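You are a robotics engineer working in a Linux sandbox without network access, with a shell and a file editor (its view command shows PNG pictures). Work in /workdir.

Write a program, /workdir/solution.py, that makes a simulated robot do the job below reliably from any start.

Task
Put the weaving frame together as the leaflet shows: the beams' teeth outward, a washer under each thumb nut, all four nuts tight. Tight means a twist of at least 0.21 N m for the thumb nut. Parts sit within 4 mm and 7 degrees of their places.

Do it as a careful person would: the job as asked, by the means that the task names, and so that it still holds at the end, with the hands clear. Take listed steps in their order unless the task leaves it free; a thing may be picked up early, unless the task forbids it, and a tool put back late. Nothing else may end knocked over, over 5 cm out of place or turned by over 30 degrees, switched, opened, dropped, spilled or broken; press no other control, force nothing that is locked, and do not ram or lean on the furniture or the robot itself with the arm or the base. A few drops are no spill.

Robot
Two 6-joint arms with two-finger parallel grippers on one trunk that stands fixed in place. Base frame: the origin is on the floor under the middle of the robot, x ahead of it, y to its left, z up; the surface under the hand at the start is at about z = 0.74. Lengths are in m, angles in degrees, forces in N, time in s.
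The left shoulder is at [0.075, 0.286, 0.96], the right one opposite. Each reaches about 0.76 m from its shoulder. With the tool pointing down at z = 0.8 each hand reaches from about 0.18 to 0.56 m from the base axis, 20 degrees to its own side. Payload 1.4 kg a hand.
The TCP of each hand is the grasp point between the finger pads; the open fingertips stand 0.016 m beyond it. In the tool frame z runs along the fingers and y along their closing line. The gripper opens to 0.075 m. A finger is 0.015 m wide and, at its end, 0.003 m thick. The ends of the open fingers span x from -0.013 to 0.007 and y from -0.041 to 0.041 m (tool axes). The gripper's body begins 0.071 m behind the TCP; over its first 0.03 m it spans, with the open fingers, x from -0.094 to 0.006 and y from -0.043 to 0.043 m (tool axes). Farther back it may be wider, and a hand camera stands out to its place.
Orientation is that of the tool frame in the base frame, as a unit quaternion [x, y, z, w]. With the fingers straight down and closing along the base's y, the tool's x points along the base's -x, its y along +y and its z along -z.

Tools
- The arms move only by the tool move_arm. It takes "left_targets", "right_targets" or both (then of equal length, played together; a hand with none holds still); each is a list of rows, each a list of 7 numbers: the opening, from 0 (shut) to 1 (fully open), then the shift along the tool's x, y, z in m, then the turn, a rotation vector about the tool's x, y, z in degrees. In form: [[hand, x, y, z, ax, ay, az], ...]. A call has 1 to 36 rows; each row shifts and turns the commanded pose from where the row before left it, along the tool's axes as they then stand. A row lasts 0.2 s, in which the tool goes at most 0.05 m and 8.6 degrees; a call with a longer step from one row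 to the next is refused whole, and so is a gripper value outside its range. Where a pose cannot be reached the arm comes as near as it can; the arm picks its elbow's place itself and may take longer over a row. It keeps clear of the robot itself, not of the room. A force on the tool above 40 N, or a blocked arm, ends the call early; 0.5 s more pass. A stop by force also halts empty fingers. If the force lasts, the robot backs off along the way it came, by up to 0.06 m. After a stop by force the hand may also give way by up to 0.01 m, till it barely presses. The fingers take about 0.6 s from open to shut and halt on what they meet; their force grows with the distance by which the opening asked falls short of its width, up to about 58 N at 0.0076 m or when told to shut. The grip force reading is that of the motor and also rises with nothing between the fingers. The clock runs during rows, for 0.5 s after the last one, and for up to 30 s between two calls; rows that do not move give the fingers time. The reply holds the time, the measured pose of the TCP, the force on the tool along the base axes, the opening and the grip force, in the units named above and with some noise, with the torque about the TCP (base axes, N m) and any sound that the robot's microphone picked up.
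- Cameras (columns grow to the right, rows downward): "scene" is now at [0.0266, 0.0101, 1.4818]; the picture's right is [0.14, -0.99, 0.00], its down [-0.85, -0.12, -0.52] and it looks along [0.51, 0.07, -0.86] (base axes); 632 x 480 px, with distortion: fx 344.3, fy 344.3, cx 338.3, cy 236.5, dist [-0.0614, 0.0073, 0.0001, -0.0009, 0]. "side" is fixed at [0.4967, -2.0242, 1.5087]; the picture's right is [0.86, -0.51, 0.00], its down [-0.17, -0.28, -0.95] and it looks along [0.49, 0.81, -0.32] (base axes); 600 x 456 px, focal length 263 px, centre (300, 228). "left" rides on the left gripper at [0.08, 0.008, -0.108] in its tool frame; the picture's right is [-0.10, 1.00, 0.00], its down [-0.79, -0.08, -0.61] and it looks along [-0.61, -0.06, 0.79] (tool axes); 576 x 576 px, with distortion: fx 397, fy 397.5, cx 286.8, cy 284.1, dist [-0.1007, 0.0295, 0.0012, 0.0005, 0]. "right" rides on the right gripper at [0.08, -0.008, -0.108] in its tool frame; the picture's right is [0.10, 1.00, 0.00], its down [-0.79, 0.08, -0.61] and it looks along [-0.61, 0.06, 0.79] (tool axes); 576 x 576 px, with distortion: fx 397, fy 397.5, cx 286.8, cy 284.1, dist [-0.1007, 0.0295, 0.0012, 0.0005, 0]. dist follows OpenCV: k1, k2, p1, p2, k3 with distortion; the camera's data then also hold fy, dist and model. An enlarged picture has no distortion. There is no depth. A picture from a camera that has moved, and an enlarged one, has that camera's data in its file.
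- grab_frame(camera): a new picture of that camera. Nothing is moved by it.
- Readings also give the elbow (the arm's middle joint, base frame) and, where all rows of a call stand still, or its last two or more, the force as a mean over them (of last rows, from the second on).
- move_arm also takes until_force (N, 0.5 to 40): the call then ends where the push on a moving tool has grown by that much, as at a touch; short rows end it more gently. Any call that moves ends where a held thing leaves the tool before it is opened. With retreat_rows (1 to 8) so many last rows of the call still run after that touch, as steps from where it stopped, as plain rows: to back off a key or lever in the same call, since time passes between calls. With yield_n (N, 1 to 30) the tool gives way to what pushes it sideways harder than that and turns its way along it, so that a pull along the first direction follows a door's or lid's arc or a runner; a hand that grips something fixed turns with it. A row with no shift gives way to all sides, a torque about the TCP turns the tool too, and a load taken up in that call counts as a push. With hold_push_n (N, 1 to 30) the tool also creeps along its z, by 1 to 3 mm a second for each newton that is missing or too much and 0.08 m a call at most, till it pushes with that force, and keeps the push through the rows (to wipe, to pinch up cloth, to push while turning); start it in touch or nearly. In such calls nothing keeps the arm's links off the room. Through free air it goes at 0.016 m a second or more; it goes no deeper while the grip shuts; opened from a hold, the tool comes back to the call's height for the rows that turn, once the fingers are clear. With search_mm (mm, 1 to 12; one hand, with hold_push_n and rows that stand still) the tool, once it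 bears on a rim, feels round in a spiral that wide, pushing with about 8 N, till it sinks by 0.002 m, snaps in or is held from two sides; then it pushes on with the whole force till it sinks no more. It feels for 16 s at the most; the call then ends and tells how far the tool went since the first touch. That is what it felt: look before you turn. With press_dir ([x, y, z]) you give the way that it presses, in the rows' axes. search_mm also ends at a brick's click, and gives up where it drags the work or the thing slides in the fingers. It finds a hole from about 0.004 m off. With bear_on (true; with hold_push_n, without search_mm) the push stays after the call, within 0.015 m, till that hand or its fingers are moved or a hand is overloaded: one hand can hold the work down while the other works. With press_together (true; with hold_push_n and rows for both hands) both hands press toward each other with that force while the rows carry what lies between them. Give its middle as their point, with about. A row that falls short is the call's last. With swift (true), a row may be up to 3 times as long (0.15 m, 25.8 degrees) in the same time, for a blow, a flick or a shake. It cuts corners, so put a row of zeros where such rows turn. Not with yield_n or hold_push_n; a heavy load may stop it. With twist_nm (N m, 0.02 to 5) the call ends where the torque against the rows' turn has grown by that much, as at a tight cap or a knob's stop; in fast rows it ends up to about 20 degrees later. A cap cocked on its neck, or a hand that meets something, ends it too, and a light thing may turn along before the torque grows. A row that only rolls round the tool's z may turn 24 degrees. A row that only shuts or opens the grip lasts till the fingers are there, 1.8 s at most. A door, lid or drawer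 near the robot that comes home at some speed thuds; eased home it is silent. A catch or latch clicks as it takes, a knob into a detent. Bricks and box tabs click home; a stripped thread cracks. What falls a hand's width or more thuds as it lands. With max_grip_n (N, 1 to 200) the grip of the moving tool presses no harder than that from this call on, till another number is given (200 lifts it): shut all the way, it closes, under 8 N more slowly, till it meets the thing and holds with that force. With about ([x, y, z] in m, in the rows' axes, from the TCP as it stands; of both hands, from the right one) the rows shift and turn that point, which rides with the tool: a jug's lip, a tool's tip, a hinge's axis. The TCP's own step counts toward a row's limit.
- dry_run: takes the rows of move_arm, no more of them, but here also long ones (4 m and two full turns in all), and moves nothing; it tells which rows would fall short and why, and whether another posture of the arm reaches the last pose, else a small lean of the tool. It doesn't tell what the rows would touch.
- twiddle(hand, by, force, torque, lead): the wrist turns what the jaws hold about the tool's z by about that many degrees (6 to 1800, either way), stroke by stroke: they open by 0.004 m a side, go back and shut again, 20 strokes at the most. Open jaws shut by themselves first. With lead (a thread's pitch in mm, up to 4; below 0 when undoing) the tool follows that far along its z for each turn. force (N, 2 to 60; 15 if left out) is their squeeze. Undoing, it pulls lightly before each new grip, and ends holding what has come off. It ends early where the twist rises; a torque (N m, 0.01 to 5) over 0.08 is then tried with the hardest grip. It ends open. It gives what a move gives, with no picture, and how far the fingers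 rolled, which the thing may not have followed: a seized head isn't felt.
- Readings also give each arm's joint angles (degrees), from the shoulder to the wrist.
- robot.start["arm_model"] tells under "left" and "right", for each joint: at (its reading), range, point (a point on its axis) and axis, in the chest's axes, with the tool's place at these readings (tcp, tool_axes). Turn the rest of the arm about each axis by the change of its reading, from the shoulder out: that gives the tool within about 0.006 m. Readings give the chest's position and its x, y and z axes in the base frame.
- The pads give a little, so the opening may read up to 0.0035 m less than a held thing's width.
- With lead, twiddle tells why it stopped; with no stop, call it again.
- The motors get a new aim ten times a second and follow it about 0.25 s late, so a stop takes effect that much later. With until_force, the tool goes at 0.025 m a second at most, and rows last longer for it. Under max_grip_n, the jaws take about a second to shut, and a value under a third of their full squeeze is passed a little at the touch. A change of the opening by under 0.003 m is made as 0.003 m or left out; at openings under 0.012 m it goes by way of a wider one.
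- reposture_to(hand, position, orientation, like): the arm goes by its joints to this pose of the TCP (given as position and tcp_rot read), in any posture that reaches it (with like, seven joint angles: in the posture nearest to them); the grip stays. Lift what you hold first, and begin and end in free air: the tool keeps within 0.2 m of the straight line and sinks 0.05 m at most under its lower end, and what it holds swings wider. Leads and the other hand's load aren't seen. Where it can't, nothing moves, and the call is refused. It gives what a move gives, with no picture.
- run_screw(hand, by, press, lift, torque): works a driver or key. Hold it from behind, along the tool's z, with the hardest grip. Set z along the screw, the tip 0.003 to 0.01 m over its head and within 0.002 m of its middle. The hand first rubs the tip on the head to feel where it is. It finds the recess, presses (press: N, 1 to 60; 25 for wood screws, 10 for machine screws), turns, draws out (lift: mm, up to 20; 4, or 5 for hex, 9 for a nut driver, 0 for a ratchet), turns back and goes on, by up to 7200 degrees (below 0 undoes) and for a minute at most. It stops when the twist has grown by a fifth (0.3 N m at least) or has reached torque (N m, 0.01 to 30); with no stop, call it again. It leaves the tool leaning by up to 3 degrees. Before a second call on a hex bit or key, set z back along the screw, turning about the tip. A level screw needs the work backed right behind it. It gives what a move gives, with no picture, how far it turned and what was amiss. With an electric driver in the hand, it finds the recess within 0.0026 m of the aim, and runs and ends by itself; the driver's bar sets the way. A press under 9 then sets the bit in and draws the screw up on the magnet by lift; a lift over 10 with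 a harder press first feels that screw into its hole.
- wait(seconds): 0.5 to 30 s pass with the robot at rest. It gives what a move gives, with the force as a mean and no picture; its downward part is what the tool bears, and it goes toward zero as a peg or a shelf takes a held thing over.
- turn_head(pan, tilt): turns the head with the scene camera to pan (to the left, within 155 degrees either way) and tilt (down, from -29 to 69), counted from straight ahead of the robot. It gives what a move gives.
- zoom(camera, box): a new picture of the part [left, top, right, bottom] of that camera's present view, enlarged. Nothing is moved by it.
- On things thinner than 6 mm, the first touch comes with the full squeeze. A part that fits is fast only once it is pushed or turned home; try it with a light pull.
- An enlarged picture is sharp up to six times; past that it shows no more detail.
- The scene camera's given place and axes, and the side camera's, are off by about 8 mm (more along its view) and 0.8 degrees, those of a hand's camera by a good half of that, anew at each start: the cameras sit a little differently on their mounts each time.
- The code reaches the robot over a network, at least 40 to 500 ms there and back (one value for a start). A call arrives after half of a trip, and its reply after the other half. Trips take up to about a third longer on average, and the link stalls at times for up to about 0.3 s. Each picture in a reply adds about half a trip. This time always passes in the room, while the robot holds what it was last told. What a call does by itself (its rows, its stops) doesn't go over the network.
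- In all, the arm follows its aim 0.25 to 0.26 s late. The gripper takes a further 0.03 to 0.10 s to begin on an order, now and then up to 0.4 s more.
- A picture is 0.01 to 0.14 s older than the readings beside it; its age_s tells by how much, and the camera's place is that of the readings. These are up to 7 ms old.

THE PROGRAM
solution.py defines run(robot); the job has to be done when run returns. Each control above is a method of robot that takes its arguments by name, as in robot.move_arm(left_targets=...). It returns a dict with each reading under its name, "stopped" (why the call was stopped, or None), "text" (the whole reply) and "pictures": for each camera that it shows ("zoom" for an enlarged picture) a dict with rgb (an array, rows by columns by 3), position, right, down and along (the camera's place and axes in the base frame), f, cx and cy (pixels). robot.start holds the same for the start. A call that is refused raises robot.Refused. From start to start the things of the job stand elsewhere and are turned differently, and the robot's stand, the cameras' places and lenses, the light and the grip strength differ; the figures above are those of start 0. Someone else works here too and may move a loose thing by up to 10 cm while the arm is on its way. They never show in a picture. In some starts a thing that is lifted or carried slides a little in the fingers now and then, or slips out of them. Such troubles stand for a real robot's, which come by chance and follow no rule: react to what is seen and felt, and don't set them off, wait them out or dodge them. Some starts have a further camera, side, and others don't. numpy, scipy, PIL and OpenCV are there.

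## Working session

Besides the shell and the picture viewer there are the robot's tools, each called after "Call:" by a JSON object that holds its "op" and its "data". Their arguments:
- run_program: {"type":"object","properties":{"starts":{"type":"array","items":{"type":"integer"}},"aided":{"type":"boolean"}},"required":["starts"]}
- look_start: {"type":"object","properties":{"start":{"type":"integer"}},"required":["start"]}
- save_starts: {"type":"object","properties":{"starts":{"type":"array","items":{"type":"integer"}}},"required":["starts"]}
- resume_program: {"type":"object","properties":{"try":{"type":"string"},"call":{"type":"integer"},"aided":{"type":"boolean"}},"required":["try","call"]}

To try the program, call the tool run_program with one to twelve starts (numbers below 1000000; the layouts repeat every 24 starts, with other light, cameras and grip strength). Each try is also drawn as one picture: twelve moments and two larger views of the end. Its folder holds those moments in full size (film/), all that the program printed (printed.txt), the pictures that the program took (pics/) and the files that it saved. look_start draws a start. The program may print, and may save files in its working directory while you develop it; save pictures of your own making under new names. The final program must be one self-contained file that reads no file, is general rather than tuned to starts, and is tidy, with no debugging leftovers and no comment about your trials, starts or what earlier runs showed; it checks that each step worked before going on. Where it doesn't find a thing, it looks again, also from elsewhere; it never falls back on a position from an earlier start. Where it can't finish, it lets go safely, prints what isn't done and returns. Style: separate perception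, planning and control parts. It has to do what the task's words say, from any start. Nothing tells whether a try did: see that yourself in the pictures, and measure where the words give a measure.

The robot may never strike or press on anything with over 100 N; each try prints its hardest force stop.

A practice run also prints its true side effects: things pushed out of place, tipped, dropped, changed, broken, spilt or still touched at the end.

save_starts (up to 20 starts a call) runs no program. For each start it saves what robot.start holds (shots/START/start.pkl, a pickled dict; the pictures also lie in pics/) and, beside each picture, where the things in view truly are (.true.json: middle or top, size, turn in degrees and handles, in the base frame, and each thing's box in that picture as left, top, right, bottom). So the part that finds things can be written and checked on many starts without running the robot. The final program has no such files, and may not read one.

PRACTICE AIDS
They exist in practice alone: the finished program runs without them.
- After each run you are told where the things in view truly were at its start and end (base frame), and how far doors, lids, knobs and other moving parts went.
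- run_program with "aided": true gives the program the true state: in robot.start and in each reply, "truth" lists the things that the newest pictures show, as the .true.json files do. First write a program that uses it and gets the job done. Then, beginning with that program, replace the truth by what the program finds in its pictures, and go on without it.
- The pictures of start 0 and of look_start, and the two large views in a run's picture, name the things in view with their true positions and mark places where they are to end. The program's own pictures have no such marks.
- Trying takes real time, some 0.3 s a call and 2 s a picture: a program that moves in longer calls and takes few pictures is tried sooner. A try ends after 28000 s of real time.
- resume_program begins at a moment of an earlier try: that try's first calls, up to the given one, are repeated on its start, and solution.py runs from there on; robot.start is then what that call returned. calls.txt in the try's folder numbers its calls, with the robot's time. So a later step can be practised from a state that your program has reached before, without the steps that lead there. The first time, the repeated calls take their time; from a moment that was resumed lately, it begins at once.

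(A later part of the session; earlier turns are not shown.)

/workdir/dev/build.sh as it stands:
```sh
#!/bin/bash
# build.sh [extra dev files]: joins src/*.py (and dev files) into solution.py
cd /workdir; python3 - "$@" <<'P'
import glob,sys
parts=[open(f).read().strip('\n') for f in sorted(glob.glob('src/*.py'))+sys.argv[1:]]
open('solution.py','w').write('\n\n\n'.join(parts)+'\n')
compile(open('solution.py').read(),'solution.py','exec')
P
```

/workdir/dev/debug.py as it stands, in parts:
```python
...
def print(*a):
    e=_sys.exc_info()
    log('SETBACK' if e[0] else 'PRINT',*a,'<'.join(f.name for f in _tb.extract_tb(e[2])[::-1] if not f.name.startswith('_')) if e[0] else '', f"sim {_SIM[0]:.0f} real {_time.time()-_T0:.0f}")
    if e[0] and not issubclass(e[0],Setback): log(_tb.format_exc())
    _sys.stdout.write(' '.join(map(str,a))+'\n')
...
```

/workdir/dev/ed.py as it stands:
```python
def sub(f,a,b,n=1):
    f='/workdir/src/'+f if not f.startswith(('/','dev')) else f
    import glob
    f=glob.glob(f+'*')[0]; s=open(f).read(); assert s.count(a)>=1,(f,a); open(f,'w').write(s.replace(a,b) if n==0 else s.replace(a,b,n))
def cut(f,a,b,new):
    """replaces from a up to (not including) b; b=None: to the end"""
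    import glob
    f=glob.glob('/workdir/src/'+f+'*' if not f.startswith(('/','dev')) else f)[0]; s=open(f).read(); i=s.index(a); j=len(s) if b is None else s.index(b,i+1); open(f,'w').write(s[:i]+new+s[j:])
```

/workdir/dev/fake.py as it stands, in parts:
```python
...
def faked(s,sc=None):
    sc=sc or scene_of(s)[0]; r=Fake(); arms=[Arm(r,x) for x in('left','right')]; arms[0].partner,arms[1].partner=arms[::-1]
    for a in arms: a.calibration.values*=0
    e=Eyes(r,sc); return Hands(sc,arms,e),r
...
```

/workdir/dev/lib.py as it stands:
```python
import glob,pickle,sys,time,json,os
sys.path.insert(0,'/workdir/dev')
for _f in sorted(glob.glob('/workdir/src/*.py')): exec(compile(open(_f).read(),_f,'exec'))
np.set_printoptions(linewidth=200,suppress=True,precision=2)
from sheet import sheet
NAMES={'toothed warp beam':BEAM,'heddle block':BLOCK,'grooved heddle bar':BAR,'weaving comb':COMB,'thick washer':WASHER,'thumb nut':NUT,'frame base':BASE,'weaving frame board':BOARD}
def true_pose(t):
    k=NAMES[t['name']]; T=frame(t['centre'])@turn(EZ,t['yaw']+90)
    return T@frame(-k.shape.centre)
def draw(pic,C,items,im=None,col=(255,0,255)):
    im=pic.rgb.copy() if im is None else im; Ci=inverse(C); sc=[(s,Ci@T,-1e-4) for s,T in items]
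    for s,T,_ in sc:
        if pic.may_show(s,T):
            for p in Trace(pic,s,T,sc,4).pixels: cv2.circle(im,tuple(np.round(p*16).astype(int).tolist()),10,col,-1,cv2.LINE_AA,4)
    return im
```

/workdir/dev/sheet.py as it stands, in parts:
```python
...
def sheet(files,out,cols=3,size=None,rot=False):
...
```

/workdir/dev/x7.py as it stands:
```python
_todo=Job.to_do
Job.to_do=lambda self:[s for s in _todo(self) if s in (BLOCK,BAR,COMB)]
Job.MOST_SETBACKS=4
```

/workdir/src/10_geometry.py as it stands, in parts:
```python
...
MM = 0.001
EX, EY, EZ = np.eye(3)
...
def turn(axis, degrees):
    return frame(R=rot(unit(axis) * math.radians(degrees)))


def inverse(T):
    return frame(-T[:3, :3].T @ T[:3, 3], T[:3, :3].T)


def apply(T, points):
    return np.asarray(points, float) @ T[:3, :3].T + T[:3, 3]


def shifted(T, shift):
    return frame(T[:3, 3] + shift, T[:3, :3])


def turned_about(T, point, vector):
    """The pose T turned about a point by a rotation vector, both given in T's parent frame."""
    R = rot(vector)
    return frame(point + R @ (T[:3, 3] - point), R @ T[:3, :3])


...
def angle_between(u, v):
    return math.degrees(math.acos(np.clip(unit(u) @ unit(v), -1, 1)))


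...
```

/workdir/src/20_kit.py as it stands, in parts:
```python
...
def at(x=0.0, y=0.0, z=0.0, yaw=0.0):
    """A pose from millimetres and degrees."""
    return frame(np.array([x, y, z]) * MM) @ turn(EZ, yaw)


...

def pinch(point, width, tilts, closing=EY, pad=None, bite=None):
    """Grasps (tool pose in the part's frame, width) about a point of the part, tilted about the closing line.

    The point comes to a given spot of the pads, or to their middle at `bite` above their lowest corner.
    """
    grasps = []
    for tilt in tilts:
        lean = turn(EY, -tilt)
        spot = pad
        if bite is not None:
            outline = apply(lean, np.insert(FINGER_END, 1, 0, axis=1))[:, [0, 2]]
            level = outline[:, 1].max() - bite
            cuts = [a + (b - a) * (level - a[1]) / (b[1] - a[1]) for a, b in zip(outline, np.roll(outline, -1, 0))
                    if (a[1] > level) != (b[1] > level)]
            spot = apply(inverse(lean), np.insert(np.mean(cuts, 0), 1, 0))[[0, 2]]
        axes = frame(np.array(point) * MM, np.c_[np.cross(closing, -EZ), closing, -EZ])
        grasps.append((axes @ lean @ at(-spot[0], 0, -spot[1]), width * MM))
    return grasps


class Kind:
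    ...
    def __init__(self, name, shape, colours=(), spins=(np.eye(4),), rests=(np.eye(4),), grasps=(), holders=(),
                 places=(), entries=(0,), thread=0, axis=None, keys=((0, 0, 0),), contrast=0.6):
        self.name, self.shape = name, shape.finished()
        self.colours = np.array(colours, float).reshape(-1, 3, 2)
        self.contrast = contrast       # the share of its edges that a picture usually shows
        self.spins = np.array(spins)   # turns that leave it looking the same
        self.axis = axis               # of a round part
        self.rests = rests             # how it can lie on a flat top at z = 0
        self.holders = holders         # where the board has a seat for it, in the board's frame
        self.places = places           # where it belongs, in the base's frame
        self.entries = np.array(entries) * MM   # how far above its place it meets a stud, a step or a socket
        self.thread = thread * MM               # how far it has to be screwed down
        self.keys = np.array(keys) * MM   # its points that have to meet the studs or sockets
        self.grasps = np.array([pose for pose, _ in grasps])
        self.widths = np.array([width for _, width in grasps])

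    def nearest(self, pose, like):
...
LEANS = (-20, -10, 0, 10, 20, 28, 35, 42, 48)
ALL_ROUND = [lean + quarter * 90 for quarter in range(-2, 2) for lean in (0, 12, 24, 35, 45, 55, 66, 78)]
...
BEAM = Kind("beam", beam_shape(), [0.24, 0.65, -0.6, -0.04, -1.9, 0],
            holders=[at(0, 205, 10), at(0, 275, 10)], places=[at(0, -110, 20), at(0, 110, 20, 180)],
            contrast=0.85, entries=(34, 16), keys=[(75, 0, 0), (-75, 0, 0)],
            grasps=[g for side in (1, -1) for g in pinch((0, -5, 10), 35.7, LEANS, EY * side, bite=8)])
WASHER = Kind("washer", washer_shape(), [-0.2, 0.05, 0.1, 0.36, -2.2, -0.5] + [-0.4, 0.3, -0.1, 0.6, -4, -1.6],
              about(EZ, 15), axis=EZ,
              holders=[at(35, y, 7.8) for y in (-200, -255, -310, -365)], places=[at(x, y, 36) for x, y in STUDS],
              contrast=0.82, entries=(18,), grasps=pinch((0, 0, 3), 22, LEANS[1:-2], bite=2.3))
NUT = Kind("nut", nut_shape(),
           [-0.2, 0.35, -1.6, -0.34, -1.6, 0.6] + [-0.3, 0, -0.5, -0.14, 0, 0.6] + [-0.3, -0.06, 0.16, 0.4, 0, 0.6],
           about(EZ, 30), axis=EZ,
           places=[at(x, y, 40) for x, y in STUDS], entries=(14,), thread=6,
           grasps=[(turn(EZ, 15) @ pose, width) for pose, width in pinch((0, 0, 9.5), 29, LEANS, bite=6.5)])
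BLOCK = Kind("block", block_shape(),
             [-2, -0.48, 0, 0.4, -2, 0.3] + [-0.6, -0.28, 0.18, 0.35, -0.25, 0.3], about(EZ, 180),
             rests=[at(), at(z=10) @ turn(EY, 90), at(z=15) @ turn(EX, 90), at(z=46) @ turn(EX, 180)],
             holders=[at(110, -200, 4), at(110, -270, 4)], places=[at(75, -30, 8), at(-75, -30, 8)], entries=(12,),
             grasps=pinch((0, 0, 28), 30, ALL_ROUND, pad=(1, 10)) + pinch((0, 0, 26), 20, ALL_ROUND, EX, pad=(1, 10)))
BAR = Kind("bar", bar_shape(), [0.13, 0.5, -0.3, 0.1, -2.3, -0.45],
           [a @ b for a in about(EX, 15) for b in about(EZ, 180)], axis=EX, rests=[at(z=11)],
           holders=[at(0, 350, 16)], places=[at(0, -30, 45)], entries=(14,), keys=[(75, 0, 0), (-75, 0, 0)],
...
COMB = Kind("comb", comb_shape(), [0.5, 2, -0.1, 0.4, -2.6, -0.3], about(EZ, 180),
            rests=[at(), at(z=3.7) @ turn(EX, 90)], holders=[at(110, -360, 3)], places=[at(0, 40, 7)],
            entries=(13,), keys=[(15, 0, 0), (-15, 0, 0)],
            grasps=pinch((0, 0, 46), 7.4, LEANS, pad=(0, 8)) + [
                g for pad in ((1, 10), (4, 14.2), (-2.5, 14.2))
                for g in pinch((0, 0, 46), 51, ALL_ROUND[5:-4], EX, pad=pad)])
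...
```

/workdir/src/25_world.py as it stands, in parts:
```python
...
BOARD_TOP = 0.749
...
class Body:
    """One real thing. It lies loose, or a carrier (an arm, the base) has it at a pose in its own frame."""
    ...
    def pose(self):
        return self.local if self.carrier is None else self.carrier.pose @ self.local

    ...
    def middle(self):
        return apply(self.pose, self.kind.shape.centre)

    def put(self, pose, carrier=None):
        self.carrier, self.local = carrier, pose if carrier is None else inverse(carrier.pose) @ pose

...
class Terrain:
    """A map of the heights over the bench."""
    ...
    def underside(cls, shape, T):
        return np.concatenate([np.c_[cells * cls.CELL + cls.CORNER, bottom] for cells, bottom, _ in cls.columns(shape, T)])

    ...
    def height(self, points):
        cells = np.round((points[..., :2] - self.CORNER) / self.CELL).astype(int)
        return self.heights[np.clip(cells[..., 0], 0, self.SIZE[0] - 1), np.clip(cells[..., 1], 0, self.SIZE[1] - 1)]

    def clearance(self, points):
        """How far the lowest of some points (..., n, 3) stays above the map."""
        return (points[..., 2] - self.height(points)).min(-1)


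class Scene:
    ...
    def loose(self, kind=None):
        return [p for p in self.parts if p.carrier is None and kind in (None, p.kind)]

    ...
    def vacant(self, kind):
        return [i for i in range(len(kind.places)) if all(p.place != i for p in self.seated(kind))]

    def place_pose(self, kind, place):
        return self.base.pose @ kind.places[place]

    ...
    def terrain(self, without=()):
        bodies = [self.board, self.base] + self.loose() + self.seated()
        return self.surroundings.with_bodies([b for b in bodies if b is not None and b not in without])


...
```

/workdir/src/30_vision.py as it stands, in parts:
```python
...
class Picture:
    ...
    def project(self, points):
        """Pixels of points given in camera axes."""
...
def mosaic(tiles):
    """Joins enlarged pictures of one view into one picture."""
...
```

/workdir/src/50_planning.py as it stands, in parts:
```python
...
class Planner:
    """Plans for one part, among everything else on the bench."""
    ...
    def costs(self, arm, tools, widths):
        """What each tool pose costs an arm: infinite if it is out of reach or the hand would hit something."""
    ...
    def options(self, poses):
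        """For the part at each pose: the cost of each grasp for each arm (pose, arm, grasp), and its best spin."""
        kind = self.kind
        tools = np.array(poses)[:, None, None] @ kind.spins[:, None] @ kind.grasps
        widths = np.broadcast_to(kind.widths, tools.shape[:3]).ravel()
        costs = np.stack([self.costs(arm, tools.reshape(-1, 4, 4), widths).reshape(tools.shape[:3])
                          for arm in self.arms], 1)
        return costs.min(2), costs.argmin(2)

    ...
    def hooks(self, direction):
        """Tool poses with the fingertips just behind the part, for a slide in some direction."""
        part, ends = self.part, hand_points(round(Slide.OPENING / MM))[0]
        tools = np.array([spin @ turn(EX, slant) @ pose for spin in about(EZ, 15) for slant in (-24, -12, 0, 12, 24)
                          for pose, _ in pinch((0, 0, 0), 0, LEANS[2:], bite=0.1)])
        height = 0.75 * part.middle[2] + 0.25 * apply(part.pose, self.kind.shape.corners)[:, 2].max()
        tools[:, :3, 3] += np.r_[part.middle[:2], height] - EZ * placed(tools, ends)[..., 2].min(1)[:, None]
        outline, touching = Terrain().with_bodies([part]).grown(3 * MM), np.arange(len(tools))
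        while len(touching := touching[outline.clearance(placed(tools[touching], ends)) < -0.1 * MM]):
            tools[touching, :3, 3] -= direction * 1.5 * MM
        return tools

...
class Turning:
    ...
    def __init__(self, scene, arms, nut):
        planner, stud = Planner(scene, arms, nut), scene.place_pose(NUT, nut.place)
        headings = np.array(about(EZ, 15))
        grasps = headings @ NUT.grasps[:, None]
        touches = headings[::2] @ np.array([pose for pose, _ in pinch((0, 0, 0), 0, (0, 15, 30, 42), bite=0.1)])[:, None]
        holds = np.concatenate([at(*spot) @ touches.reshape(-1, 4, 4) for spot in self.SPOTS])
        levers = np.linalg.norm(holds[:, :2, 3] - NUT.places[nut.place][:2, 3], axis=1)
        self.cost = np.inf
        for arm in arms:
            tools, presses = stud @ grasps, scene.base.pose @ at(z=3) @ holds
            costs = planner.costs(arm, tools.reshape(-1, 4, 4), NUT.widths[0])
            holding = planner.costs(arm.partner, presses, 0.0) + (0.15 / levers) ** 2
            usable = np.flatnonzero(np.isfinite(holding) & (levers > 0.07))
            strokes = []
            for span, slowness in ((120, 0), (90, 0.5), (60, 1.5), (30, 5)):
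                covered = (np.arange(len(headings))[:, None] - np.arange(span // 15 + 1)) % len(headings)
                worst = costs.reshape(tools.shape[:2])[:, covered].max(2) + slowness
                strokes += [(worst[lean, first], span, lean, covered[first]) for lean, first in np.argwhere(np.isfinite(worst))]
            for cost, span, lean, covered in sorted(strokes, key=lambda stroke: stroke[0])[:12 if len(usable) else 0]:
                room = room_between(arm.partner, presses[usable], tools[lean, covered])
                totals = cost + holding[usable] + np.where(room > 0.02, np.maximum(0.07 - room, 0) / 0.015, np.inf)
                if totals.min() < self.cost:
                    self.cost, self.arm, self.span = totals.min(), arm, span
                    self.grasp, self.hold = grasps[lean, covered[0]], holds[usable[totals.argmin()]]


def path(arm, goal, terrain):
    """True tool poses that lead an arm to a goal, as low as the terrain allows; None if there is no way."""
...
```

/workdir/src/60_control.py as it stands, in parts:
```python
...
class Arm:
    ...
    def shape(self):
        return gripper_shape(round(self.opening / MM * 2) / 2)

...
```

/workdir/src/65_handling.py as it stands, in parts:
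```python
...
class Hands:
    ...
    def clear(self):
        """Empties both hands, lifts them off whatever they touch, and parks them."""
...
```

```bash
cd /workdir && cat dev/t5.py | head -30; cat > /tmp/v.py <<'E'
exec(open('/workdir/dev/fake.py').read())
ims=[]
for s in D:
    h,r=faked(s); sc=h.scene; h.clear()
    coming = [Body(kind, sc.place_pose(kind, place)) for kind in (BEAM, WASHER, NUT) for place in sc.vacant(kind)]
    o=[]
    for p in sc.loose(BLOCK):
        comb=sc.loose(COMB)
        c=[Planner(sc,h.arms,p,ig,ad).options([p.pose])[0].min() for ig,ad in (((),()),(comb,()),((),coming),(comb+sc.loose(WASHER)+sc.loose(NUT),coming))]
        o.append(f"{np.round(apply(inverse(sc.board.pose),p.middle)*1000).astype(int)} tilt {angle_between(p.pose[:3,2],EZ):.0f} {np.round(c,1)}")
    print(s,sc.board.pose[:2,3],*o,sep=' | ')
E
python3 /tmp/v.py
```

```text
exec(open('/workdir/dev/lib.py').read())
D=pickle.load(open('/workdir/dev/surveys.pkl','rb'))
class R: pass
def setup(s):
    d=D[s]; r=R(); r.start=pickle.load(open('/workdir/shots/0/start.pkl','rb')); arms=[Arm(r,x) for x in('left','right')]; sc=Scene(); sc.board=Body(BOARD,d['B']); e=Eyes(r,sc)
    pic=mosaic(d["tiles"]); set_white(pic,d["C"],sc.board.pose); f=Finder(pic,d["C"],sc.board); e.find_base(f); e.find_parts(f); sc.surroundings=obstacles(Picture(d['full']),d['C'],sc)
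    return sc,arms
def scene_of(s):
    f=f'/workdir/dev/scenes/{s}.pkl'
    if not os.path.exists(f):
        sc,arms=setup(s); os.makedirs('/workdir/dev/scenes',exist_ok=True)
        pickle.dump((sc.board.pose,sc.base.pose,[(p.kind.name,p.pose,p.level) for p in sc.parts],sc.surroundings.heights.astype(np.float16)),open(f,'wb'))
    B,b,ps,h=pickle.load(open(f,'rb')); r=R(); r.start=pickle.load(open('/workdir/shots/0/start.pkl','rb')); arms=[Arm(r,x) for x in('left','right')]; sc=Scene()
    arms[0].partner,arms[1].partner=arms[::-1]; sc.board=Body(BOARD,B); sc.base=Body(BASE,b); sc.parts=[Body(globals()[n.upper()],T,l) for n,T,l in ps]; sc.surroundings=Terrain(np.where(h<.745,BENCH_TOP,h).astype(np.float32))
    return sc,arms
if __name__=='__main__':
  ims=[]
  for s in D:
    if any(a.isdigit() for a in sys.argv) and str(s) not in sys.argv: continue
    sc,arms=scene_of(s); h=sc.terrain().heights; ims.append(np.dstack([np.clip((h[::-1,::-1]-.73)*2000,0,255).astype(np.uint8)[130:700]]*3)); out=[]; t0=time.time()
    for k in STEPS:
        for i in range(14):
            if not sc.vacant(k): break
            m=next_move(sc,arms,k)
            if m is None: out.append(f'NO MOVE {k.name} {sc.vacant(k)}'); break
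            p=m.part; lean=angle_between((p.pose@m.grasp)[:3,2],-EZ); out.append(f"{p.kind.name[:2]}{m.arm.side[0].upper()}{lean:.0f}>{'s' if m.place is None else m.place}({m.cost:.0f})")
            if m.place is None: p.put(m.stopover); p.level=True
            else: p.put(sc.place_pose(k,m.place),sc.base); p.place=m.place
    print(s,*out,f'{time.time()-t0:.0f}s')
  sheet(ims,'/workdir/pics/s.png',3,450)
0 | [0.51 0.07] | [-102 -353   23] tilt 0 [0. 0. 0. 0.] | [  62 -194   18] tilt 55 [1.2 1.2 1.2 1.2]
1 | [0.51 0.17] | [-118 -325   23] tilt 0 [0. 0. 0. 0.] | [ 139 -438    4] tilt 97 [inf inf inf inf]
3 | [0.51 0.12] | [  28 -408   23] tilt 0 [0.2 0.2 0.2 0.2] | [  61 -443    1] tilt 90 [inf inf inf inf]
4 | [0.46 0.07] | [ 150 -289   23] tilt 0 [1.6 1.6 1.6 1.6] | [  63 -172   12] tilt 76 [0.6 0.6 0.6 0.6]
6 | [0.51 0.12] | [ 110 -270   27] tilt 0 [1.6 1.6 1.6 1.6] | [ -29 -235   23] tilt 0 [0.2 0.2 0.2 0.2]
7 | [0.51 0.12] | [ 129 -145   10] tilt 90 [inf inf inf inf] | [ 172 -403    4] tilt 97 [inf 3.9 inf 3.9]
8 | [0.41 0.17] | [-131 -184   23] tilt 0 [0. 0. 0. 0.] | [  57 -293   18] tilt 70 [0. 0. 0. 0.]
10 | [0.51 0.02] | [  -7 -415   23] tilt 0 [0.1 0.1 0.1 0.1] | [  70 -276   23] tilt 0 [0.7 0.7 0.7 0.7]
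26 | [0.41 0.02] | [  18 -404   23] tilt 0 [0. 0. 0. 0.] | [  99 -411   23] tilt 0 [0. 0. 0. 0.]
29 | [0.46 0.17] | [ -68 -378   23] tilt 0 [0. 0. 0. 0.] | [ 104 -161   23] tilt 0 [1.6 1.6 1.6 1.6]
33 | [0.51 0.07] | [ -93 -324   23] tilt 0 [0. 0. 0. 0.] | [ -16 -158   23] tilt 0 [0.2 0.2 0.2 0.2]
35 | [0.46 0.02] | [ 110 -200   27] tilt 0 [0.7 0.7 0.7 0.7] | [ -27 -304   23] tilt 0 [0. 0. 0. 0.]
```

```bash
cd /workdir && cat > dev/g1.py <<'E'
# coverage of random block placements by grasp sets
exec(open('/workdir/dev/fake.py').read())
def placements(sc,rng,n):
    t=sc.terrain(sc.loose(BLOCK)); out=[]
    while len(out)<n:
        rest=BLOCK.rests[rng.choice(3,p=(.3,.5,.2))]
        T=sc.board.pose@at(rng.uniform(-150,175),rng.uniform(-450,-140),0,rng.uniform(0,360))@rest
        T=shifted(T,np.r_[(T[:3,3]-apply(T,BLOCK.shape.centre))[:2],0])
        u=Terrain.underside(BLOCK.shape,T); d=t.clearance(u); T=shifted(T,-EZ*d); u[:,2]-=d
        low=u[:,2]<u[:,2].min()+.0005
        if u[:,2].min()<BOARD_TOP+.001 and (u[low,2]-t.height(u[low])<.001).mean()>.6: out.append(T)
    return out
def setg(g): BLOCK.grasps=np.array([p for p,_ in g]); BLOCK.widths=np.array([w for _,w in g])
G0=pinch((0,0,28),30,ALL_ROUND,pad=(1,10))+pinch((0,0,26),20,ALL_ROUND,EX,pad=(1,10))
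def shallow():
    g=[]
    for q in range(-2,2):
        up=turn(EY,-q*90)[:3,2]
    return g
if __name__=='__main__':
  G1=G0+pinch((0,0,28),30,ALL_ROUND,pad=(1,19))+pinch((0,0,26),20,ALL_ROUND,EX,pad=(1,22))
  G2=G1+[g for z in (18,40) for pad in (10,19) for g in pinch((0,0,z),30,ALL_ROUND,pad=(1,pad))]+[g for z in (18,) for pad in (10,22) for g in pinch((0,0,z),20,ALL_ROUND,EX,pad=(1,pad))]
  for s in (1,7,0,10,4,29):
    h,r=faked(s); sc=h.scene; h.clear(); rng=np.random.default_rng(s); p=sc.loose(BLOCK)[0]; real=[b.pose for b in sc.loose(BLOCK)]; sc.parts.remove(sc.loose(BLOCK)[1])
    for kind in (BEAM,WASHER,NUT):
        for pl,b in zip(range(4),sc.loose(kind)): b.put(sc.place_pose(kind,pl),sc.base); b.place=pl
    P=real+placements(sc,rng,300); pl=Planner(sc,h.arms,p); pl2=Planner(sc,h.arms,p,sc.loose(COMB)); o=[]
    for G in (G0,G1,G2):
        setg(G); c=np.concatenate([np.minimum(pl.options(P[i:i+20])[0].min((1,2)),pl2.options(P[i:i+20])[0].min((1,2))+.01) for i in range(0,len(P),20)]); o.append(f'{np.isinf(c[2:]).mean():.3f} {np.round(c[:2],1)}')
    ok=np.isfinite(c)
    for d in (15,-15,30,-30,45):
        for i in np.flatnonzero(~ok):
            T=turned_about(P[i],apply(P[i],BLOCK.shape.centre),EZ*np.radians(d)); ok[i]=np.isfinite(pl2.options([T])[0].min())
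        o.append(f'y{d} {1-ok[2:].mean():.3f}{ok[:2]*1}')
    print(s,sc.board.pose[:2,3],*o,sep=' | ')
    print('   left:',*[np.round(apply(inverse(sc.board.pose)@P[i],BLOCK.shape.centre)*1000).astype(int) for i in np.flatnonzero(~ok)])
E
time python3 dev/g1.py
```

```text
1 | [0.51 0.17] | 0.090 [ 0. inf] | 0.053 [ 0. inf] | 0.040 [ 0. inf] | y15 0.020[1 0] | y-15 0.013[1 0] | y30 0.013[1 0] | y-30 0.007[1 0] | y45 0.007[1 0]
   left: [ 139 -438    4] [ 150 -160   15] [  73 -448    1]
7 | [0.51 0.12] | 0.087 [inf  4.] | 0.053 [4.4 3.6] | 0.043 [3.7 2.8] | y15 0.033[1 1] | y-15 0.023[1 1] | y30 0.020[1 1] | y-30 0.013[1 1] | y45 0.013[1 1]
   left: [ 141 -411   10] [ 140 -142   10] [   1 -154   10] [ 146 -180   15]
0 | [0.51 0.07] | 0.077 [0.  1.2] | 0.037 [0.  1.2] | 0.023 [0.  1.2] | y15 0.010[1 1] | y-15 0.007[1 1] | y30 0.007[1 1] | y-30 0.007[1 1] | y45 0.007[1 1]
   left: [ 139 -160   10] [ 172 -164    1]
10 | [0.51 0.02] | 0.083 [0.1 0.7] | 0.053 [0.1 0.7] | 0.043 [0.  0.7] | y15 0.027[1 1] | y-15 0.023[1 1] | y30 0.013[1 1] | y-30 0.010[1 1] | y45 0.003[1 1]
   left: [ 171 -281    1]
4 | [0.46 0.07] | 0.073 [1.6 0.6] | 0.043 [1.6 0.6] | 0.037 [1.6 0.4] | y15 0.030[1 1] | y-15 0.030[1 1] | y30 0.027[1 1] | y-30 0.017[1 1] | y45 0.017[1 1]
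   left: [  97 -154   10] [ 140 -442    1] [ 131 -141   15] [  93 -147   10] [ 144 -160   10]
29 | [0.46 0.17] | 0.080 [0.  1.6] | 0.047 [0.  1.6] | 0.033 [0.  1.6] | y15 0.023[1 1] | y-15 0.017[1 1] | y30 0.013[1 1] | y-30 0.010[1 1] | y45 0.007[1 1]
   left: [ 168 -434    1] [  72 -447    1]
real	0m26.645s
user	0m26.581s
sys	0m0.791s
```

```bash
cd /workdir && cat > /tmp/v.py <<'E'
exec(open('/workdir/dev/g1.py').read().split("if __name__")[0])
ims=[]
for s in (1,3,7):
    h,r=faked(s); sc=h.scene; p=sc.loose(BLOCK)[1]
    t=sc.terrain().heights; c=((p.middle[:2]-Terrain.CORNER)/Terrain.CELL).astype(int)
    im=np.clip((t[c[0]-90:c[0]+70,c[1]-80:c[1]+80][::-1,::-1]-.73)*3500,0,255).astype(np.uint8); ims.append(cv2.resize(np.dstack([im]*3),(420,420),interpolation=0))
for s in (1,3,7):
    d=D[s]; pic=mosaic(d['tiles']); h,r=faked(s); p=h.scene.loose(BLOCK)[1]; x,y=pic.project(apply(inverse(d['C']),p.middle[None]))[0].astype(int)
    ims.append(cv2.resize(np.pad(pic.rgb,((200,200),(200,200),(0,0)))[y+20:y+380,x+20:x+380],(420,420),interpolation=2))
sheet(ims,'/workdir/pics/s.png',3)
E
python3 /tmp/v.py
```

```text
(no output)
```

View /workdir/pics/s.png

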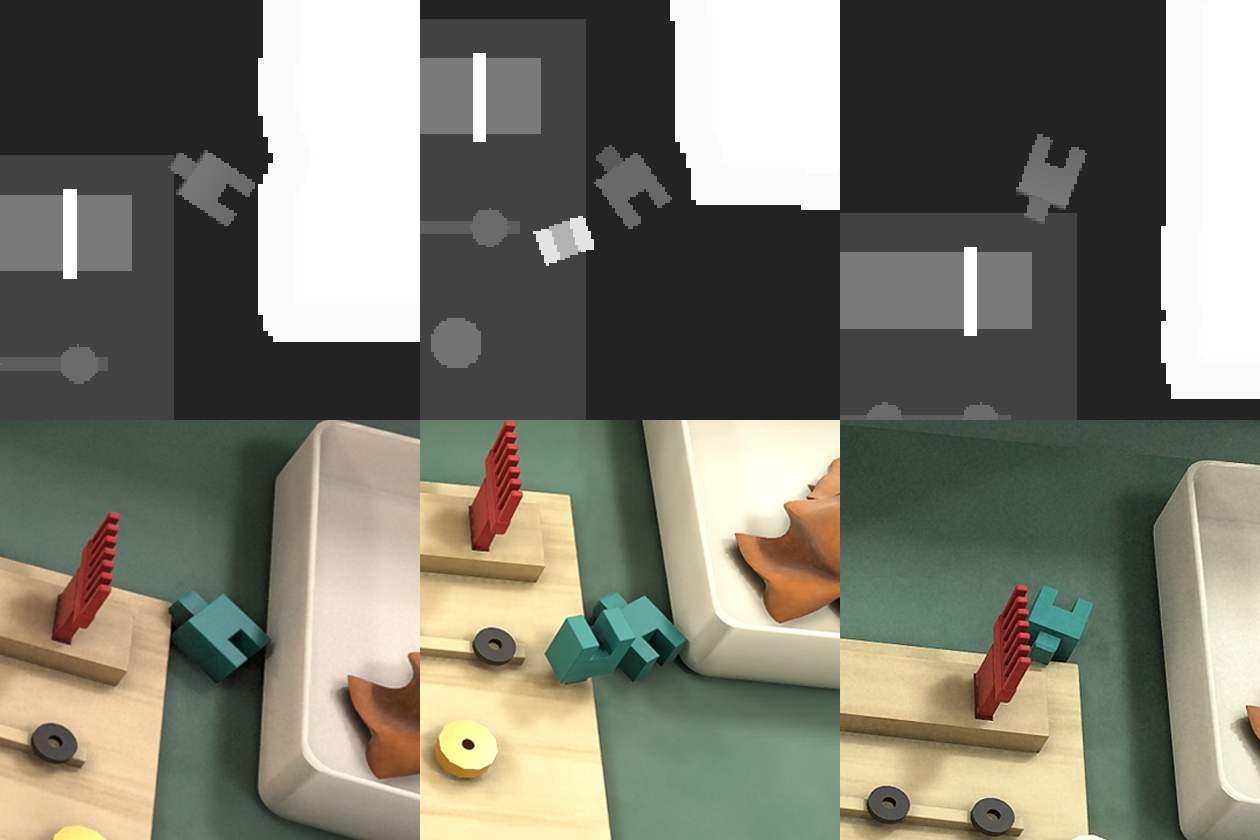

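```bash
cd /workdir && python3 - <<'E'
import sys; sys.path.insert(0,'/workdir/dev')
from ed import *
sub('20','''def pinch(point, width, tilts, closing=EY, pad=None, bite=None):
    """Grasps (tool pose in the part's frame, width) about a point of the part, tilted about the closing line.
''','''def pinch(point, width, tilts, closing=EY, pad=None, bite=None, cost=0.0):
    """Grasps (tool pose in the part's frame, width, cost) about a point of the part, tilted about the closing line.
''')
sub('20',"at(-spot[0], 0, -spot[1]), width * MM))\n    return grasps","""at(-spot[0], 0, -spot[1]), width * MM, cost))
    return grasps


def touches(tilts):
    \"\"\"Tool poses in which the shut fingers' lowest point is at the origin.\"\"\"
    return np.array([pose for pose, _, _ in pinch((0, 0, 0), 0, tilts, bite=0.1)])""")
sub('20',"""        self.grasps = np.array([pose for pose, _ in grasps])
        self.widths = np.array([width for _, width in grasps])
""","""        self.grasps, self.widths, self.costs = (np.array([grasp[i] for grasp in grasps]) for i in range(3))
""")
sub('20',"[(turn(EZ, 15) @ pose, width) for pose, width in pinch(","[(turn(EZ, 15) @ pose, *rest) for pose, *rest in pinch(")
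sub('20',"""grasps=pinch((0, 0, 28), 30, ALL_ROUND, pad=(1, 10)) + pinch((0, 0, 26), 20, ALL_ROUND, EX, pad=(1, 10)))""",
"""grasps=pinch((0, 0, 28), 30, ALL_ROUND, pad=(1, 10)) + pinch((0, 0, 26), 20, ALL_ROUND, EX, pad=(1, 10))
             + pinch((0, 0, 28), 30, ALL_ROUND, pad=(1, 18.5), cost=1)
             + pinch((0, 0, 24), 20, [tilt for tilt in ALL_ROUND if abs(tilt) > 40], EX, pad=(1, 21), cost=1))""")
sub('50',"        return costs.min(2), costs.argmin(2)","        return costs.min(2) + kind.costs, costs.argmin(2)")
sub('50',"""        tools = np.array([spin @ turn(EX, slant) @ pose for spin in about(EZ, 15) for slant in (-24, -12, 0, 12, 24)
                          for pose, _ in pinch((0, 0, 0), 0, LEANS[2:], bite=0.1)])""","""        tools = np.concatenate([spin @ turn(EX, slant) @ touches(LEANS[2:])
                                for spin in about(EZ, 15) for slant in (-24, -12, 0, 12, 24)])""")
sub('50',"""        touches = headings[::2] @ np.array([pose for pose, _ in pinch((0, 0, 0), 0, (0, 15, 30, 42), bite=0.1)])[:, None]
        holds = np.concatenate([at(*spot) @ touches.reshape(-1, 4, 4) for spot in self.SPOTS])""","""        holds = np.concatenate([at(*spot) @ spin @ touches((0, 15, 30, 42)) for spot in self.SPOTS for spin in headings[::2]])""")
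E
time dev/all7
```

```text
0 beL0>s(8) waR0>s(9) blR31>s(4) waR35>2(5) nuR35>1(4) Tl90 Tl120 Tr120 Tr60 blR45>0(7) blR24>1(1) baL28>0(2) coR48>0(7) sim 1029s cpu 16s
1 beL10>s(9) waL35>1(5) waR0>s(7) nuR0>s(6) Tl90 Tr30 Tl120 Tr90 blL35>0(3) blR43SLIDE[-9  0] blR20SLIDE[-2 -1] blR42>1(11) baL20>0(1) coR28>s(9) coL0>0(0) sim 1078s cpu 18s
3 beL0>s(10) waL35>0(5) waR0>s(11) waL35>1(4) waR20>s(7) nuL42>1(4) nuR48>2(7) Tl90 Tr60 Tr120 Tl120 blR0>s(10) blL35>0(3) blR28SLIDE[-6 -2] blR45>s(12) blL0>1(0) baL20>0(1) coR28>s(9) coL0>0(0) sim 1119s cpu 21s
4 beL0>s(14) beR0>s(7) waR0>s(7) Tl90 Tr120 Tl120 Tr90 blR35>0(5) blR41>s(10) blL0>1(0) baL10>0(1) coR42>0(5) sim 1006s cpu 18s
6 beL0>s(9) waL35>0(5) waR0>s(11) waL35>1(4) waR20>s(8) nuR29>1(4) nuR48>2(7) Tl90 Tr60 Tl120 Tr120 blL35>0(4) blR35>1(3) baL20>0(1) coR28>s(9) coL0>0(0) sim 1044s cpu 19s
7 beL10>s(16) beL10>s(9) waL35>0(5) waR0>s(11) waL35>1(4) waR20>s(7) nuL42>1(4) nuR48>2(7) Tl90 Tl120 Tr120 Tr60 blR45>s(26) blR35>0(9) coR28>s(4) blR38>s(19) blR35>1(6) baL20>0(1) coL45>0(5) sim 1097s cpu 21s
8 beL10>s(7) waR20>s(9) nuR6>2(5) Tl120 Tr60 Tr120 Tl120 blL0>0(0) blL46>1(3) baL0>0(0) coR0>s(6) coL0>0(0) sim 970s cpu 17s
10 beL42>0(6) beL0>s(8) waR0>s(9) nuL42>0(5) Tr60 Tl120 Tr120 Tl90 blR45>0(5) blR24>1(1) baL28>0(3) coR42>0(4) sim 977s cpu 15s
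26 beL10>s(7) waR35>0(5) nuR42>0(4) Tr120 Tr120 Tl120 Tl120 blR24>0(1) blR0>1(0) baL10>0(0) coR20>0(1) sim 894s cpu 14s
29 beL0>s(8) waR0>s(6) Tl120 Tl120 Tr120 Tr60 blL35>0(3) blR35>1(3) baL0>0(0) coR20>s(7) coL0>0(0) sim 1024s cpu 16s
33 blR12>s(2) beL10>s(7) waR0>s(9) waR35>2(5) nuR35>1(4) nuR42>2(4) Tl90 Tr120 Tl120 Tr60 blR45>0(7) blR24>1(1) baL20>0(2) coR48>0(7) sim 1001s cpu 19s
35 beL35>0(4) beL0>s(7) waR0>s(7) Tr120 Tl90 Tr90 Tl120 blR35>0(3) blR24>1(1) baL20>0(1) coR28>0(3) sim 963s cpu 17s
real	1m52.828s
user	3m18.131s
sys	0m3.474s
```

```bash
cd /workdir && sed -i 's/MOST_SETBACKS=4/MOST_SETBACKS=5/' dev/x7.py && dev/build.sh dev/debug.py dev/x7.py && df -h /workdir | tail -1 && du -sh runs
```

```text
/dev/vda        252G  4.6G   77G   6% /
3.0G	runs
```

Call:
{"op": "run_program", "data": {"starts": [24,25,27,31]}}

```text
start 24: the program ran to its end; ended at 327 s after 195 calls; force stops 0; side effects: none; picture: runs/030_start24/film.png
truly, at the start (base frame, m): toothed warp beam middle [0.51, 0.27, 0.767], turned -90.0 degrees; heddle block middle [0.571, -0.125, 0.768], turned 12.0 degrees; toothed warp beam middle [0.51, 0.34, 0.767], turned -90.0 degrees; heddle block middle [0.408, -0.283, 0.772], turned -116.0 degrees; grooved heddle bar middle [0.574, 0.486, 0.76], turned 134.0 degrees; weaving comb middle [0.62, -0.29, 0.789], turned -90.0 degrees; thick washer middle [0.544, -0.13, 0.759], turned -89.0 degrees; thick washer middle [0.545, -0.185, 0.759], turned -90.0 degrees; thick washer middle [0.545, -0.24, 0.759], turned -90.0 degrees; thick washer middle [0.545, -0.295, 0.759], turned -90.0 degrees; thumb nut middle [0.382, -0.163, 0.756], turned -147.0 degrees; thumb nut middle [0.368, -0.107, 0.756], turned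 -162.0 degrees; thumb nut middle [0.495, -0.203, 0.756], turned -163.0 degrees; thumb nut middle [0.38, -0.226, 0.756], turned -12.0 degrees; frame base middle [0.52, 0.07, 0.776], turned -90.0 degrees; weaving frame board middle [0.51, 0.07, 0.754], turned -90.0 degrees
truly, at the end (base frame, m): toothed warp beam middle [0.51, 0.27, 0.767], turned -90.0 degrees; heddle block middle [0.445, 0.04, 0.78], turned 90.0 degrees; toothed warp beam middle [0.51, 0.34, 0.767], turned -90.0 degrees; heddle block middle [0.595, 0.04, 0.78], turned -91.0 degrees; grooved heddle bar middle [0.519, 0.04, 0.794], turned 90.0 degrees; weaving comb middle [0.52, 0.11, 0.791], turned -90.0 degrees; thick washer middle [0.544, -0.13, 0.759], turned -89.0 degrees; thick washer middle [0.545, -0.185, 0.759], turned -90.0 degrees; thick washer middle [0.545, -0.24, 0.759], turned -90.0 degrees; thick washer middle [0.545, -0.295, 0.759], turned -90.0 degrees; thumb nut middle [0.382, -0.163, 0.756], turned -147.0 degrees; thumb nut middle [0.368, -0.107, 0.756], turned -162.0 degrees; thumb nut middle [0.495, -0.203, 0.756], turned -163.0 degrees; thumb nut middle [0.38, -0.226, 0.756], turned -12.0 degrees
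Looking again: the bar does not sit in its place.
The weaving frame is put together.

start 25: the program ran to its end; ended at 496 s after 288 calls; force stops 0; side effects: none; picture: runs/030_start25/film.png
truly, at the start (base frame, m): toothed warp beam middle [0.51, 0.37, 0.767], turned -90.0 degrees; heddle block middle [0.649, -0.269, 0.753], turned 146.0 degrees; toothed warp beam middle [0.51, 0.44, 0.767], turned -90.0 degrees; heddle block middle [0.392, -0.155, 0.772], turned -151.0 degrees; grooved heddle bar middle [0.472, 0.586, 0.76], turned 82.0 degrees; weaving comb middle [0.62, -0.19, 0.789], turned -90.0 degrees; thick washer middle [0.545, -0.03, 0.759], turned -90.0 degrees; thick washer middle [0.545, -0.085, 0.759], turned -90.0 degrees; thick washer middle [0.545, -0.14, 0.759], turned -90.0 degrees; thick washer middle [0.545, -0.195, 0.759], turned -90.0 degrees; thumb nut middle [0.436, -0.028, 0.756], turned 9.0 degrees; thumb nut middle [0.489, -0.088, 0.756], turned -177.0 degrees; thumb nut middle [0.484, -0.214, 0.756], turned -50.0 degrees; thumb nut middle [0.375, -0.235, 0.756], turned 74.0 degrees; frame base middle [0.52, 0.17, 0.776], turned -90.0 degrees; weaving frame board middle [0.51, 0.17, 0.754], turned -90.0 degrees
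truly, at the end (base frame, m): toothed warp beam middle [0.51, 0.37, 0.767], turned -90.0 degrees; heddle block middle [0.445, 0.14, 0.78], turned -90.0 degrees; toothed warp beam middle [0.51, 0.44, 0.767], turned -90.0 degrees; heddle block middle [0.595, 0.14, 0.78], turned -90.0 degrees; grooved heddle bar middle [0.519, 0.14, 0.794], turned 90.0 degrees; weaving comb middle [0.52, 0.21, 0.791], turned -90.0 degrees; thick washer middle [0.545, -0.03, 0.759], turned -90.0 degrees; thick washer middle [0.545, -0.085, 0.759], turned -90.0 degrees; thick washer middle [0.545, -0.14, 0.759], turned -90.0 degrees; thick washer middle [0.545, -0.195, 0.759], turned -90.0 degrees; thumb nut middle [0.436, -0.028, 0.756], turned 9.0 degrees; thumb nut middle [0.489, -0.088, 0.756], turned -177.0 degrees; thumb nut middle [0.484, -0.214, 0.756], turned -50.0 degrees; thumb nut middle [0.375, -0.235, 0.756], turned 74.0 degrees
Looking again: the base is not where it was.
Looking again: the base is not where it was.
Looking again: the block has not come along.
Looking again: the bar does not sit in its place.
The weaving frame is put together.

start 27: the program ran to its end; ended at 392 s after 228 calls; force stops 0; side effects: none; picture: runs/030_start27/film.png
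truly, at the start (base frame, m): toothed warp beam middle [0.51, 0.32, 0.767], turned -90.0 degrees; heddle block middle [0.571, -0.324, 0.75], turned 126.0 degrees; toothed warp beam middle [0.51, 0.39, 0.767], turned -90.0 degrees; heddle block middle [0.538, -0.288, 0.772], turned -70.0 degrees; grooved heddle bar middle [0.453, 0.516, 0.76], turned -163.0 degrees; weaving comb middle [0.62, -0.24, 0.789], turned -90.0 degrees; thick washer middle [0.545, -0.08, 0.759], turned -90.0 degrees; thick washer middle [0.545, -0.135, 0.759], turned -90.0 degrees; thick washer middle [0.545, -0.19, 0.759], turned -90.0 degrees; thick washer middle [0.545, -0.245, 0.759], turned -90.0 degrees; thumb nut middle [0.393, -0.059, 0.756], turned -111.0 degrees; thumb nut middle [0.456, -0.044, 0.756], turned -88.0 degrees; thumb nut middle [0.402, -0.177, 0.756], turned 66.0 degrees; thumb nut middle [0.479, -0.226, 0.756], turned 79.0 degrees; frame base middle [0.52, 0.12, 0.776], turned -90.0 degrees; weaving frame board middle [0.51, 0.12, 0.754], turned -90.0 degrees
truly, at the end (base frame, m): toothed warp beam middle [0.51, 0.32, 0.767], turned -90.0 degrees; heddle block middle [0.445, 0.09, 0.78], turned -90.0 degrees; toothed warp beam middle [0.51, 0.39, 0.767], turned -90.0 degrees; heddle block middle [0.595, 0.09, 0.78], turned -90.0 degrees; grooved heddle bar middle [0.52, 0.09, 0.794], turned 90.0 degrees; weaving comb middle [0.52, 0.16, 0.791], turned 90.0 degrees; thick washer middle [0.545, -0.08, 0.759], turned -90.0 degrees; thick washer middle [0.545, -0.135, 0.759], turned -90.0 degrees; thick washer middle [0.545, -0.19, 0.759], turned -90.0 degrees; thick washer middle [0.545, -0.245, 0.759], turned -90.0 degrees; thumb nut middle [0.393, -0.059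, 0.756], turned -111.0 degrees; thumb nut middle [0.456, -0.044, 0.756], turned -88.0 degrees; thumb nut middle [0.402, -0.177, 0.756], turned 66.0 degrees; thumb nut middle [0.479, -0.226, 0.756], turned 79.0 degrees
Looking again: the bar does not sit in its place.
The weaving frame is put together.

start 31: the program ran to its end; ended at 691 s after 377 calls; force stops 0; side effects: none; picture: runs/030_start31/film.png
truly, at the start (base frame, m): toothed warp beam middle [0.51, 0.32, 0.767], turned -90.0 degrees; heddle block middle [0.639, -0.025, 0.759], turned -33.0 degrees; toothed warp beam middle [0.51, 0.39, 0.767], turned -90.0 degrees; heddle block middle [0.683, -0.284, 0.753], turned 70.0 degrees; grooved heddle bar middle [0.465, 0.507, 0.76], turned 59.0 degrees; weaving comb middle [0.62, -0.24, 0.789], turned -90.0 degrees; thick washer middle [0.545, -0.08, 0.759], turned -90.0 degrees; thick washer middle [0.545, -0.135, 0.759], turned -90.0 degrees; thick washer middle [0.545, -0.19, 0.759], turned -90.0 degrees; thick washer middle [0.545, -0.245, 0.759], turned -90.0 degrees; thumb nut middle [0.523, -0.295, 0.756], turned 25.0 degrees; thumb nut middle [0.395, -0.096, 0.756], turned -38.0 degrees; thumb nut middle [0.372, -0.203, 0.756], turned 115.0 degrees; thumb nut middle [0.401, -0.266, 0.756], turned 79.0 degrees; frame base middle [0.52, 0.12, 0.776], turned -90.0 degrees; weaving frame board middle [0.51, 0.12, 0.754], turned -90.0 degrees
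truly, at the end (base frame, m): toothed warp beam middle [0.51, 0.32, 0.767], turned -90.0 degrees; heddle block middle [0.595, 0.09, 0.78], turned -90.0 degrees; toothed warp beam middle [0.51, 0.39, 0.767], turned -90.0 degrees; heddle block middle [0.445, 0.09, 0.78], turned 90.0 degrees; grooved heddle bar middle [0.52, 0.09, 0.794], turned 90.0 degrees; weaving comb middle [0.521, 0.16, 0.791], turned 89.0 degrees; thick washer middle [0.545, -0.08, 0.759], turned -90.0 degrees; thick washer middle [0.545, -0.135, 0.759], turned -90.0 degrees; thick washer middle [0.545, -0.19, 0.759], turned -90.0 degrees; thick washer middle [0.545, -0.245, 0.759], turned -90.0 degrees; thumb nut middle [0.523, -0.295, 0.756], turned 25.0 degrees; thumb nut middle [0.395, -0.096, 0.756], turned -38.0 degrees; thumb nut middle [0.372, -0.203, 0.756], turned 115.0 degrees; thumb nut middle [0.401, -0.266, 0.756], turned 79.0 degrees
Looking again: the bar does not sit in its place.
Looking again: no bar can be taken to its place.
Looking again: the comb does not go on.
The weaving frame is put together.
```

```bash
cd /workdir && W=190 dev/L 030 'MOVE|SLIDE|slid|SETBACK|STOP|SOUND|FOUND|REFUSED|Error'
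```

```text
== 030_start24
[35] MOVE right block from [399.1 -289.6 772.] cost 5.8 lean 45 w 0.03 to 0 t=87
[63] MOVE right block from [561.5 -129.6 767.3] cost 8.7 lean 31 w 0.02 to (([374.5, -15.5, 749.]), 61, 0) t=151
[83] MOVE left block from [375.3 -15.9 772.] cost 0.4 lean 12 w 0.02 to 1 t=194
[113] MOVE left bar from [557.8 481.8 759.7] cost 1.6 lean 20 w 0.022 to 0 t=258
[146] SETBACK Looking again: the bar does not sit in its place. seat<carry<fill<work sim 254 real 317
[157] MOVE right comb from [610.8 -294.2 789.] cost 6.1 lean 42 w 0.0074 to 0 t=333
== 030_start25
[28] SETBACK Looking again: the base is not where it was. go_over<calibrate<look_over<work sim 48 real 52
[52] SETBACK Looking again: the base is not where it was. go_over<calibrate<look_over<work sim 86 real 93
[87] MOVE left block from [390.1 -141.5 772.] cost 2.9 lean 24 w 0.03 to 0 t=167
[115] SLIDE right block [647.2 -254.6 752.6] by [-90. 0. 0.] lean 43
[120] True FOUND AGAIN 1/0 False 0s
[128] False FOUND AGAIN 0/0 False 4s
[128] SETBACK Looking again: the block has not come along. slide<carry<fill<work sim 245 real 274
[145] SLIDE right block [577.1 -260.3 750.] by [-60. 0. 0.] lean 28
[148] True FOUND AGAIN 0/0 True 3s
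[153] True FOUND AGAIN 5/8 True 0s
[153] slid to [516.7 -259. 750.] True
[153] MOVE right block from [516.7 -259. 750.] cost 11.5 lean 45 w 0.03 to (([389.5, 34. , 749.]), 150, 0) t=320
[155] True FOUND AGAIN 0/0 True 0s
[172] MOVE left block from [389.8 32.9 772.] cost 0.0 lean 0 w 0.03 to 1 t=358
[200] MOVE left bar from [469. 599.3 759.7] cost 1.0 lean 20 w 0.022 to 0 t=417
[220] SETBACK Looking again: the bar does not sit in its place. seat<carry<fill<work sim 387 real 459
[235] MOVE right comb from [617.4 -175.7 789.] cost 9.3 lean 28 w 0.0074 to (([386.5, 28. , 749.]), 120, 0) t=477
[254] MOVE left comb from [386.2 29.7 786.] cost 0.0 lean 0 w 0.051000000000000004 to 0 t=518
== 030_start27
[35] MOVE right block from [535.7 -286.1 772.] cost 9.8 lean 12 w 0.03 to (([439. , -105.5, 749.]), 150, 0) t=88
[59] MOVE left block from [438.9 -104.9 772.] cost 3.1 lean 35 w 0.03 to 0 t=131
[83] SLIDE right block [568.8 -321.5 750.] by [-60. -20. 0.] lean 28
[87] True FOUND AGAIN 0/0 True 0s
[93] True FOUND AGAIN 7/12 True 0s
[93] slid to [513.2 -350.2 750.] True
[93] MOVE right block from [513.2 -350.2 750.] cost 7.6 lean 35 w 0.03 to 1 t=214
[118] MOVE left bar from [449.7 517.5 759.7] cost 1.0 lean 20 w 0.022 to 0 t=272
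[148] SETBACK Looking again: the bar does not sit in its place. seat<carry<fill<work sim 251 real 328
[159] MOVE right comb from [617.3 -237.6 789.] cost 8.7 lean 28 w 0.0074 to (([383.5, 31. , 749.]), 150, 0) t=346
[179] MOVE left comb from [383.3 29.4 786.] cost 0.0 lean 0 w 0.051000000000000004 to 0 t=391
== 030_start31
[35] MOVE right block from [643.7 -36.6 759.] cost 25.9 lean 45 w 0.03 to (([406.9, -59.5, 759.]), -11, 90) t=96
[52] MOVE right block from [396.2 -39.9 759.] cost 9.6 lean 35 w 0.03 to 0 t=137
[117] MOVE right comb from [623.7 -251. 789.] cost 4.4 lean 28 w 0.0074 to (([439., -191., 749.]), 90, 0) t=294
[134] MOVE right block from [687.2 -295.1 752.4] cost 24.1 lean 38 w 0.03 to (([447.1, -52.5, 759.]), -11, 90) t=337
[136] True FOUND AGAIN 0/0 False 0s
[157] MOVE right block from [458.8 -72. 759.] cost 7.8 lean 35 w 0.03 to 1 t=379
[187] MOVE left bar from [472.7 496.7 759.7] cost 1.0 lean 20 w 0.022 to 0 t=461
[215] SETBACK Looking again: the bar does not sit in its place. seat<carry<fill<work sim 361 real 537
[225] SETBACK Looking again: no bar can be taken to its place. fill<work sim 372 real 564
[232] MOVE left comb from [439.1 -189.2 786.] cost 6.6 lean 48 w 0.0074 to 0 t=596
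[303] SETBACK Looking again: the comb does not go on. enter<seat<carry<fill<work sim 500 real 797
[338] MOVE left comb from [390.2 27. 787.2] cost 0.3 lean 0 w 0.051000000000000004 to 0 t=893
```

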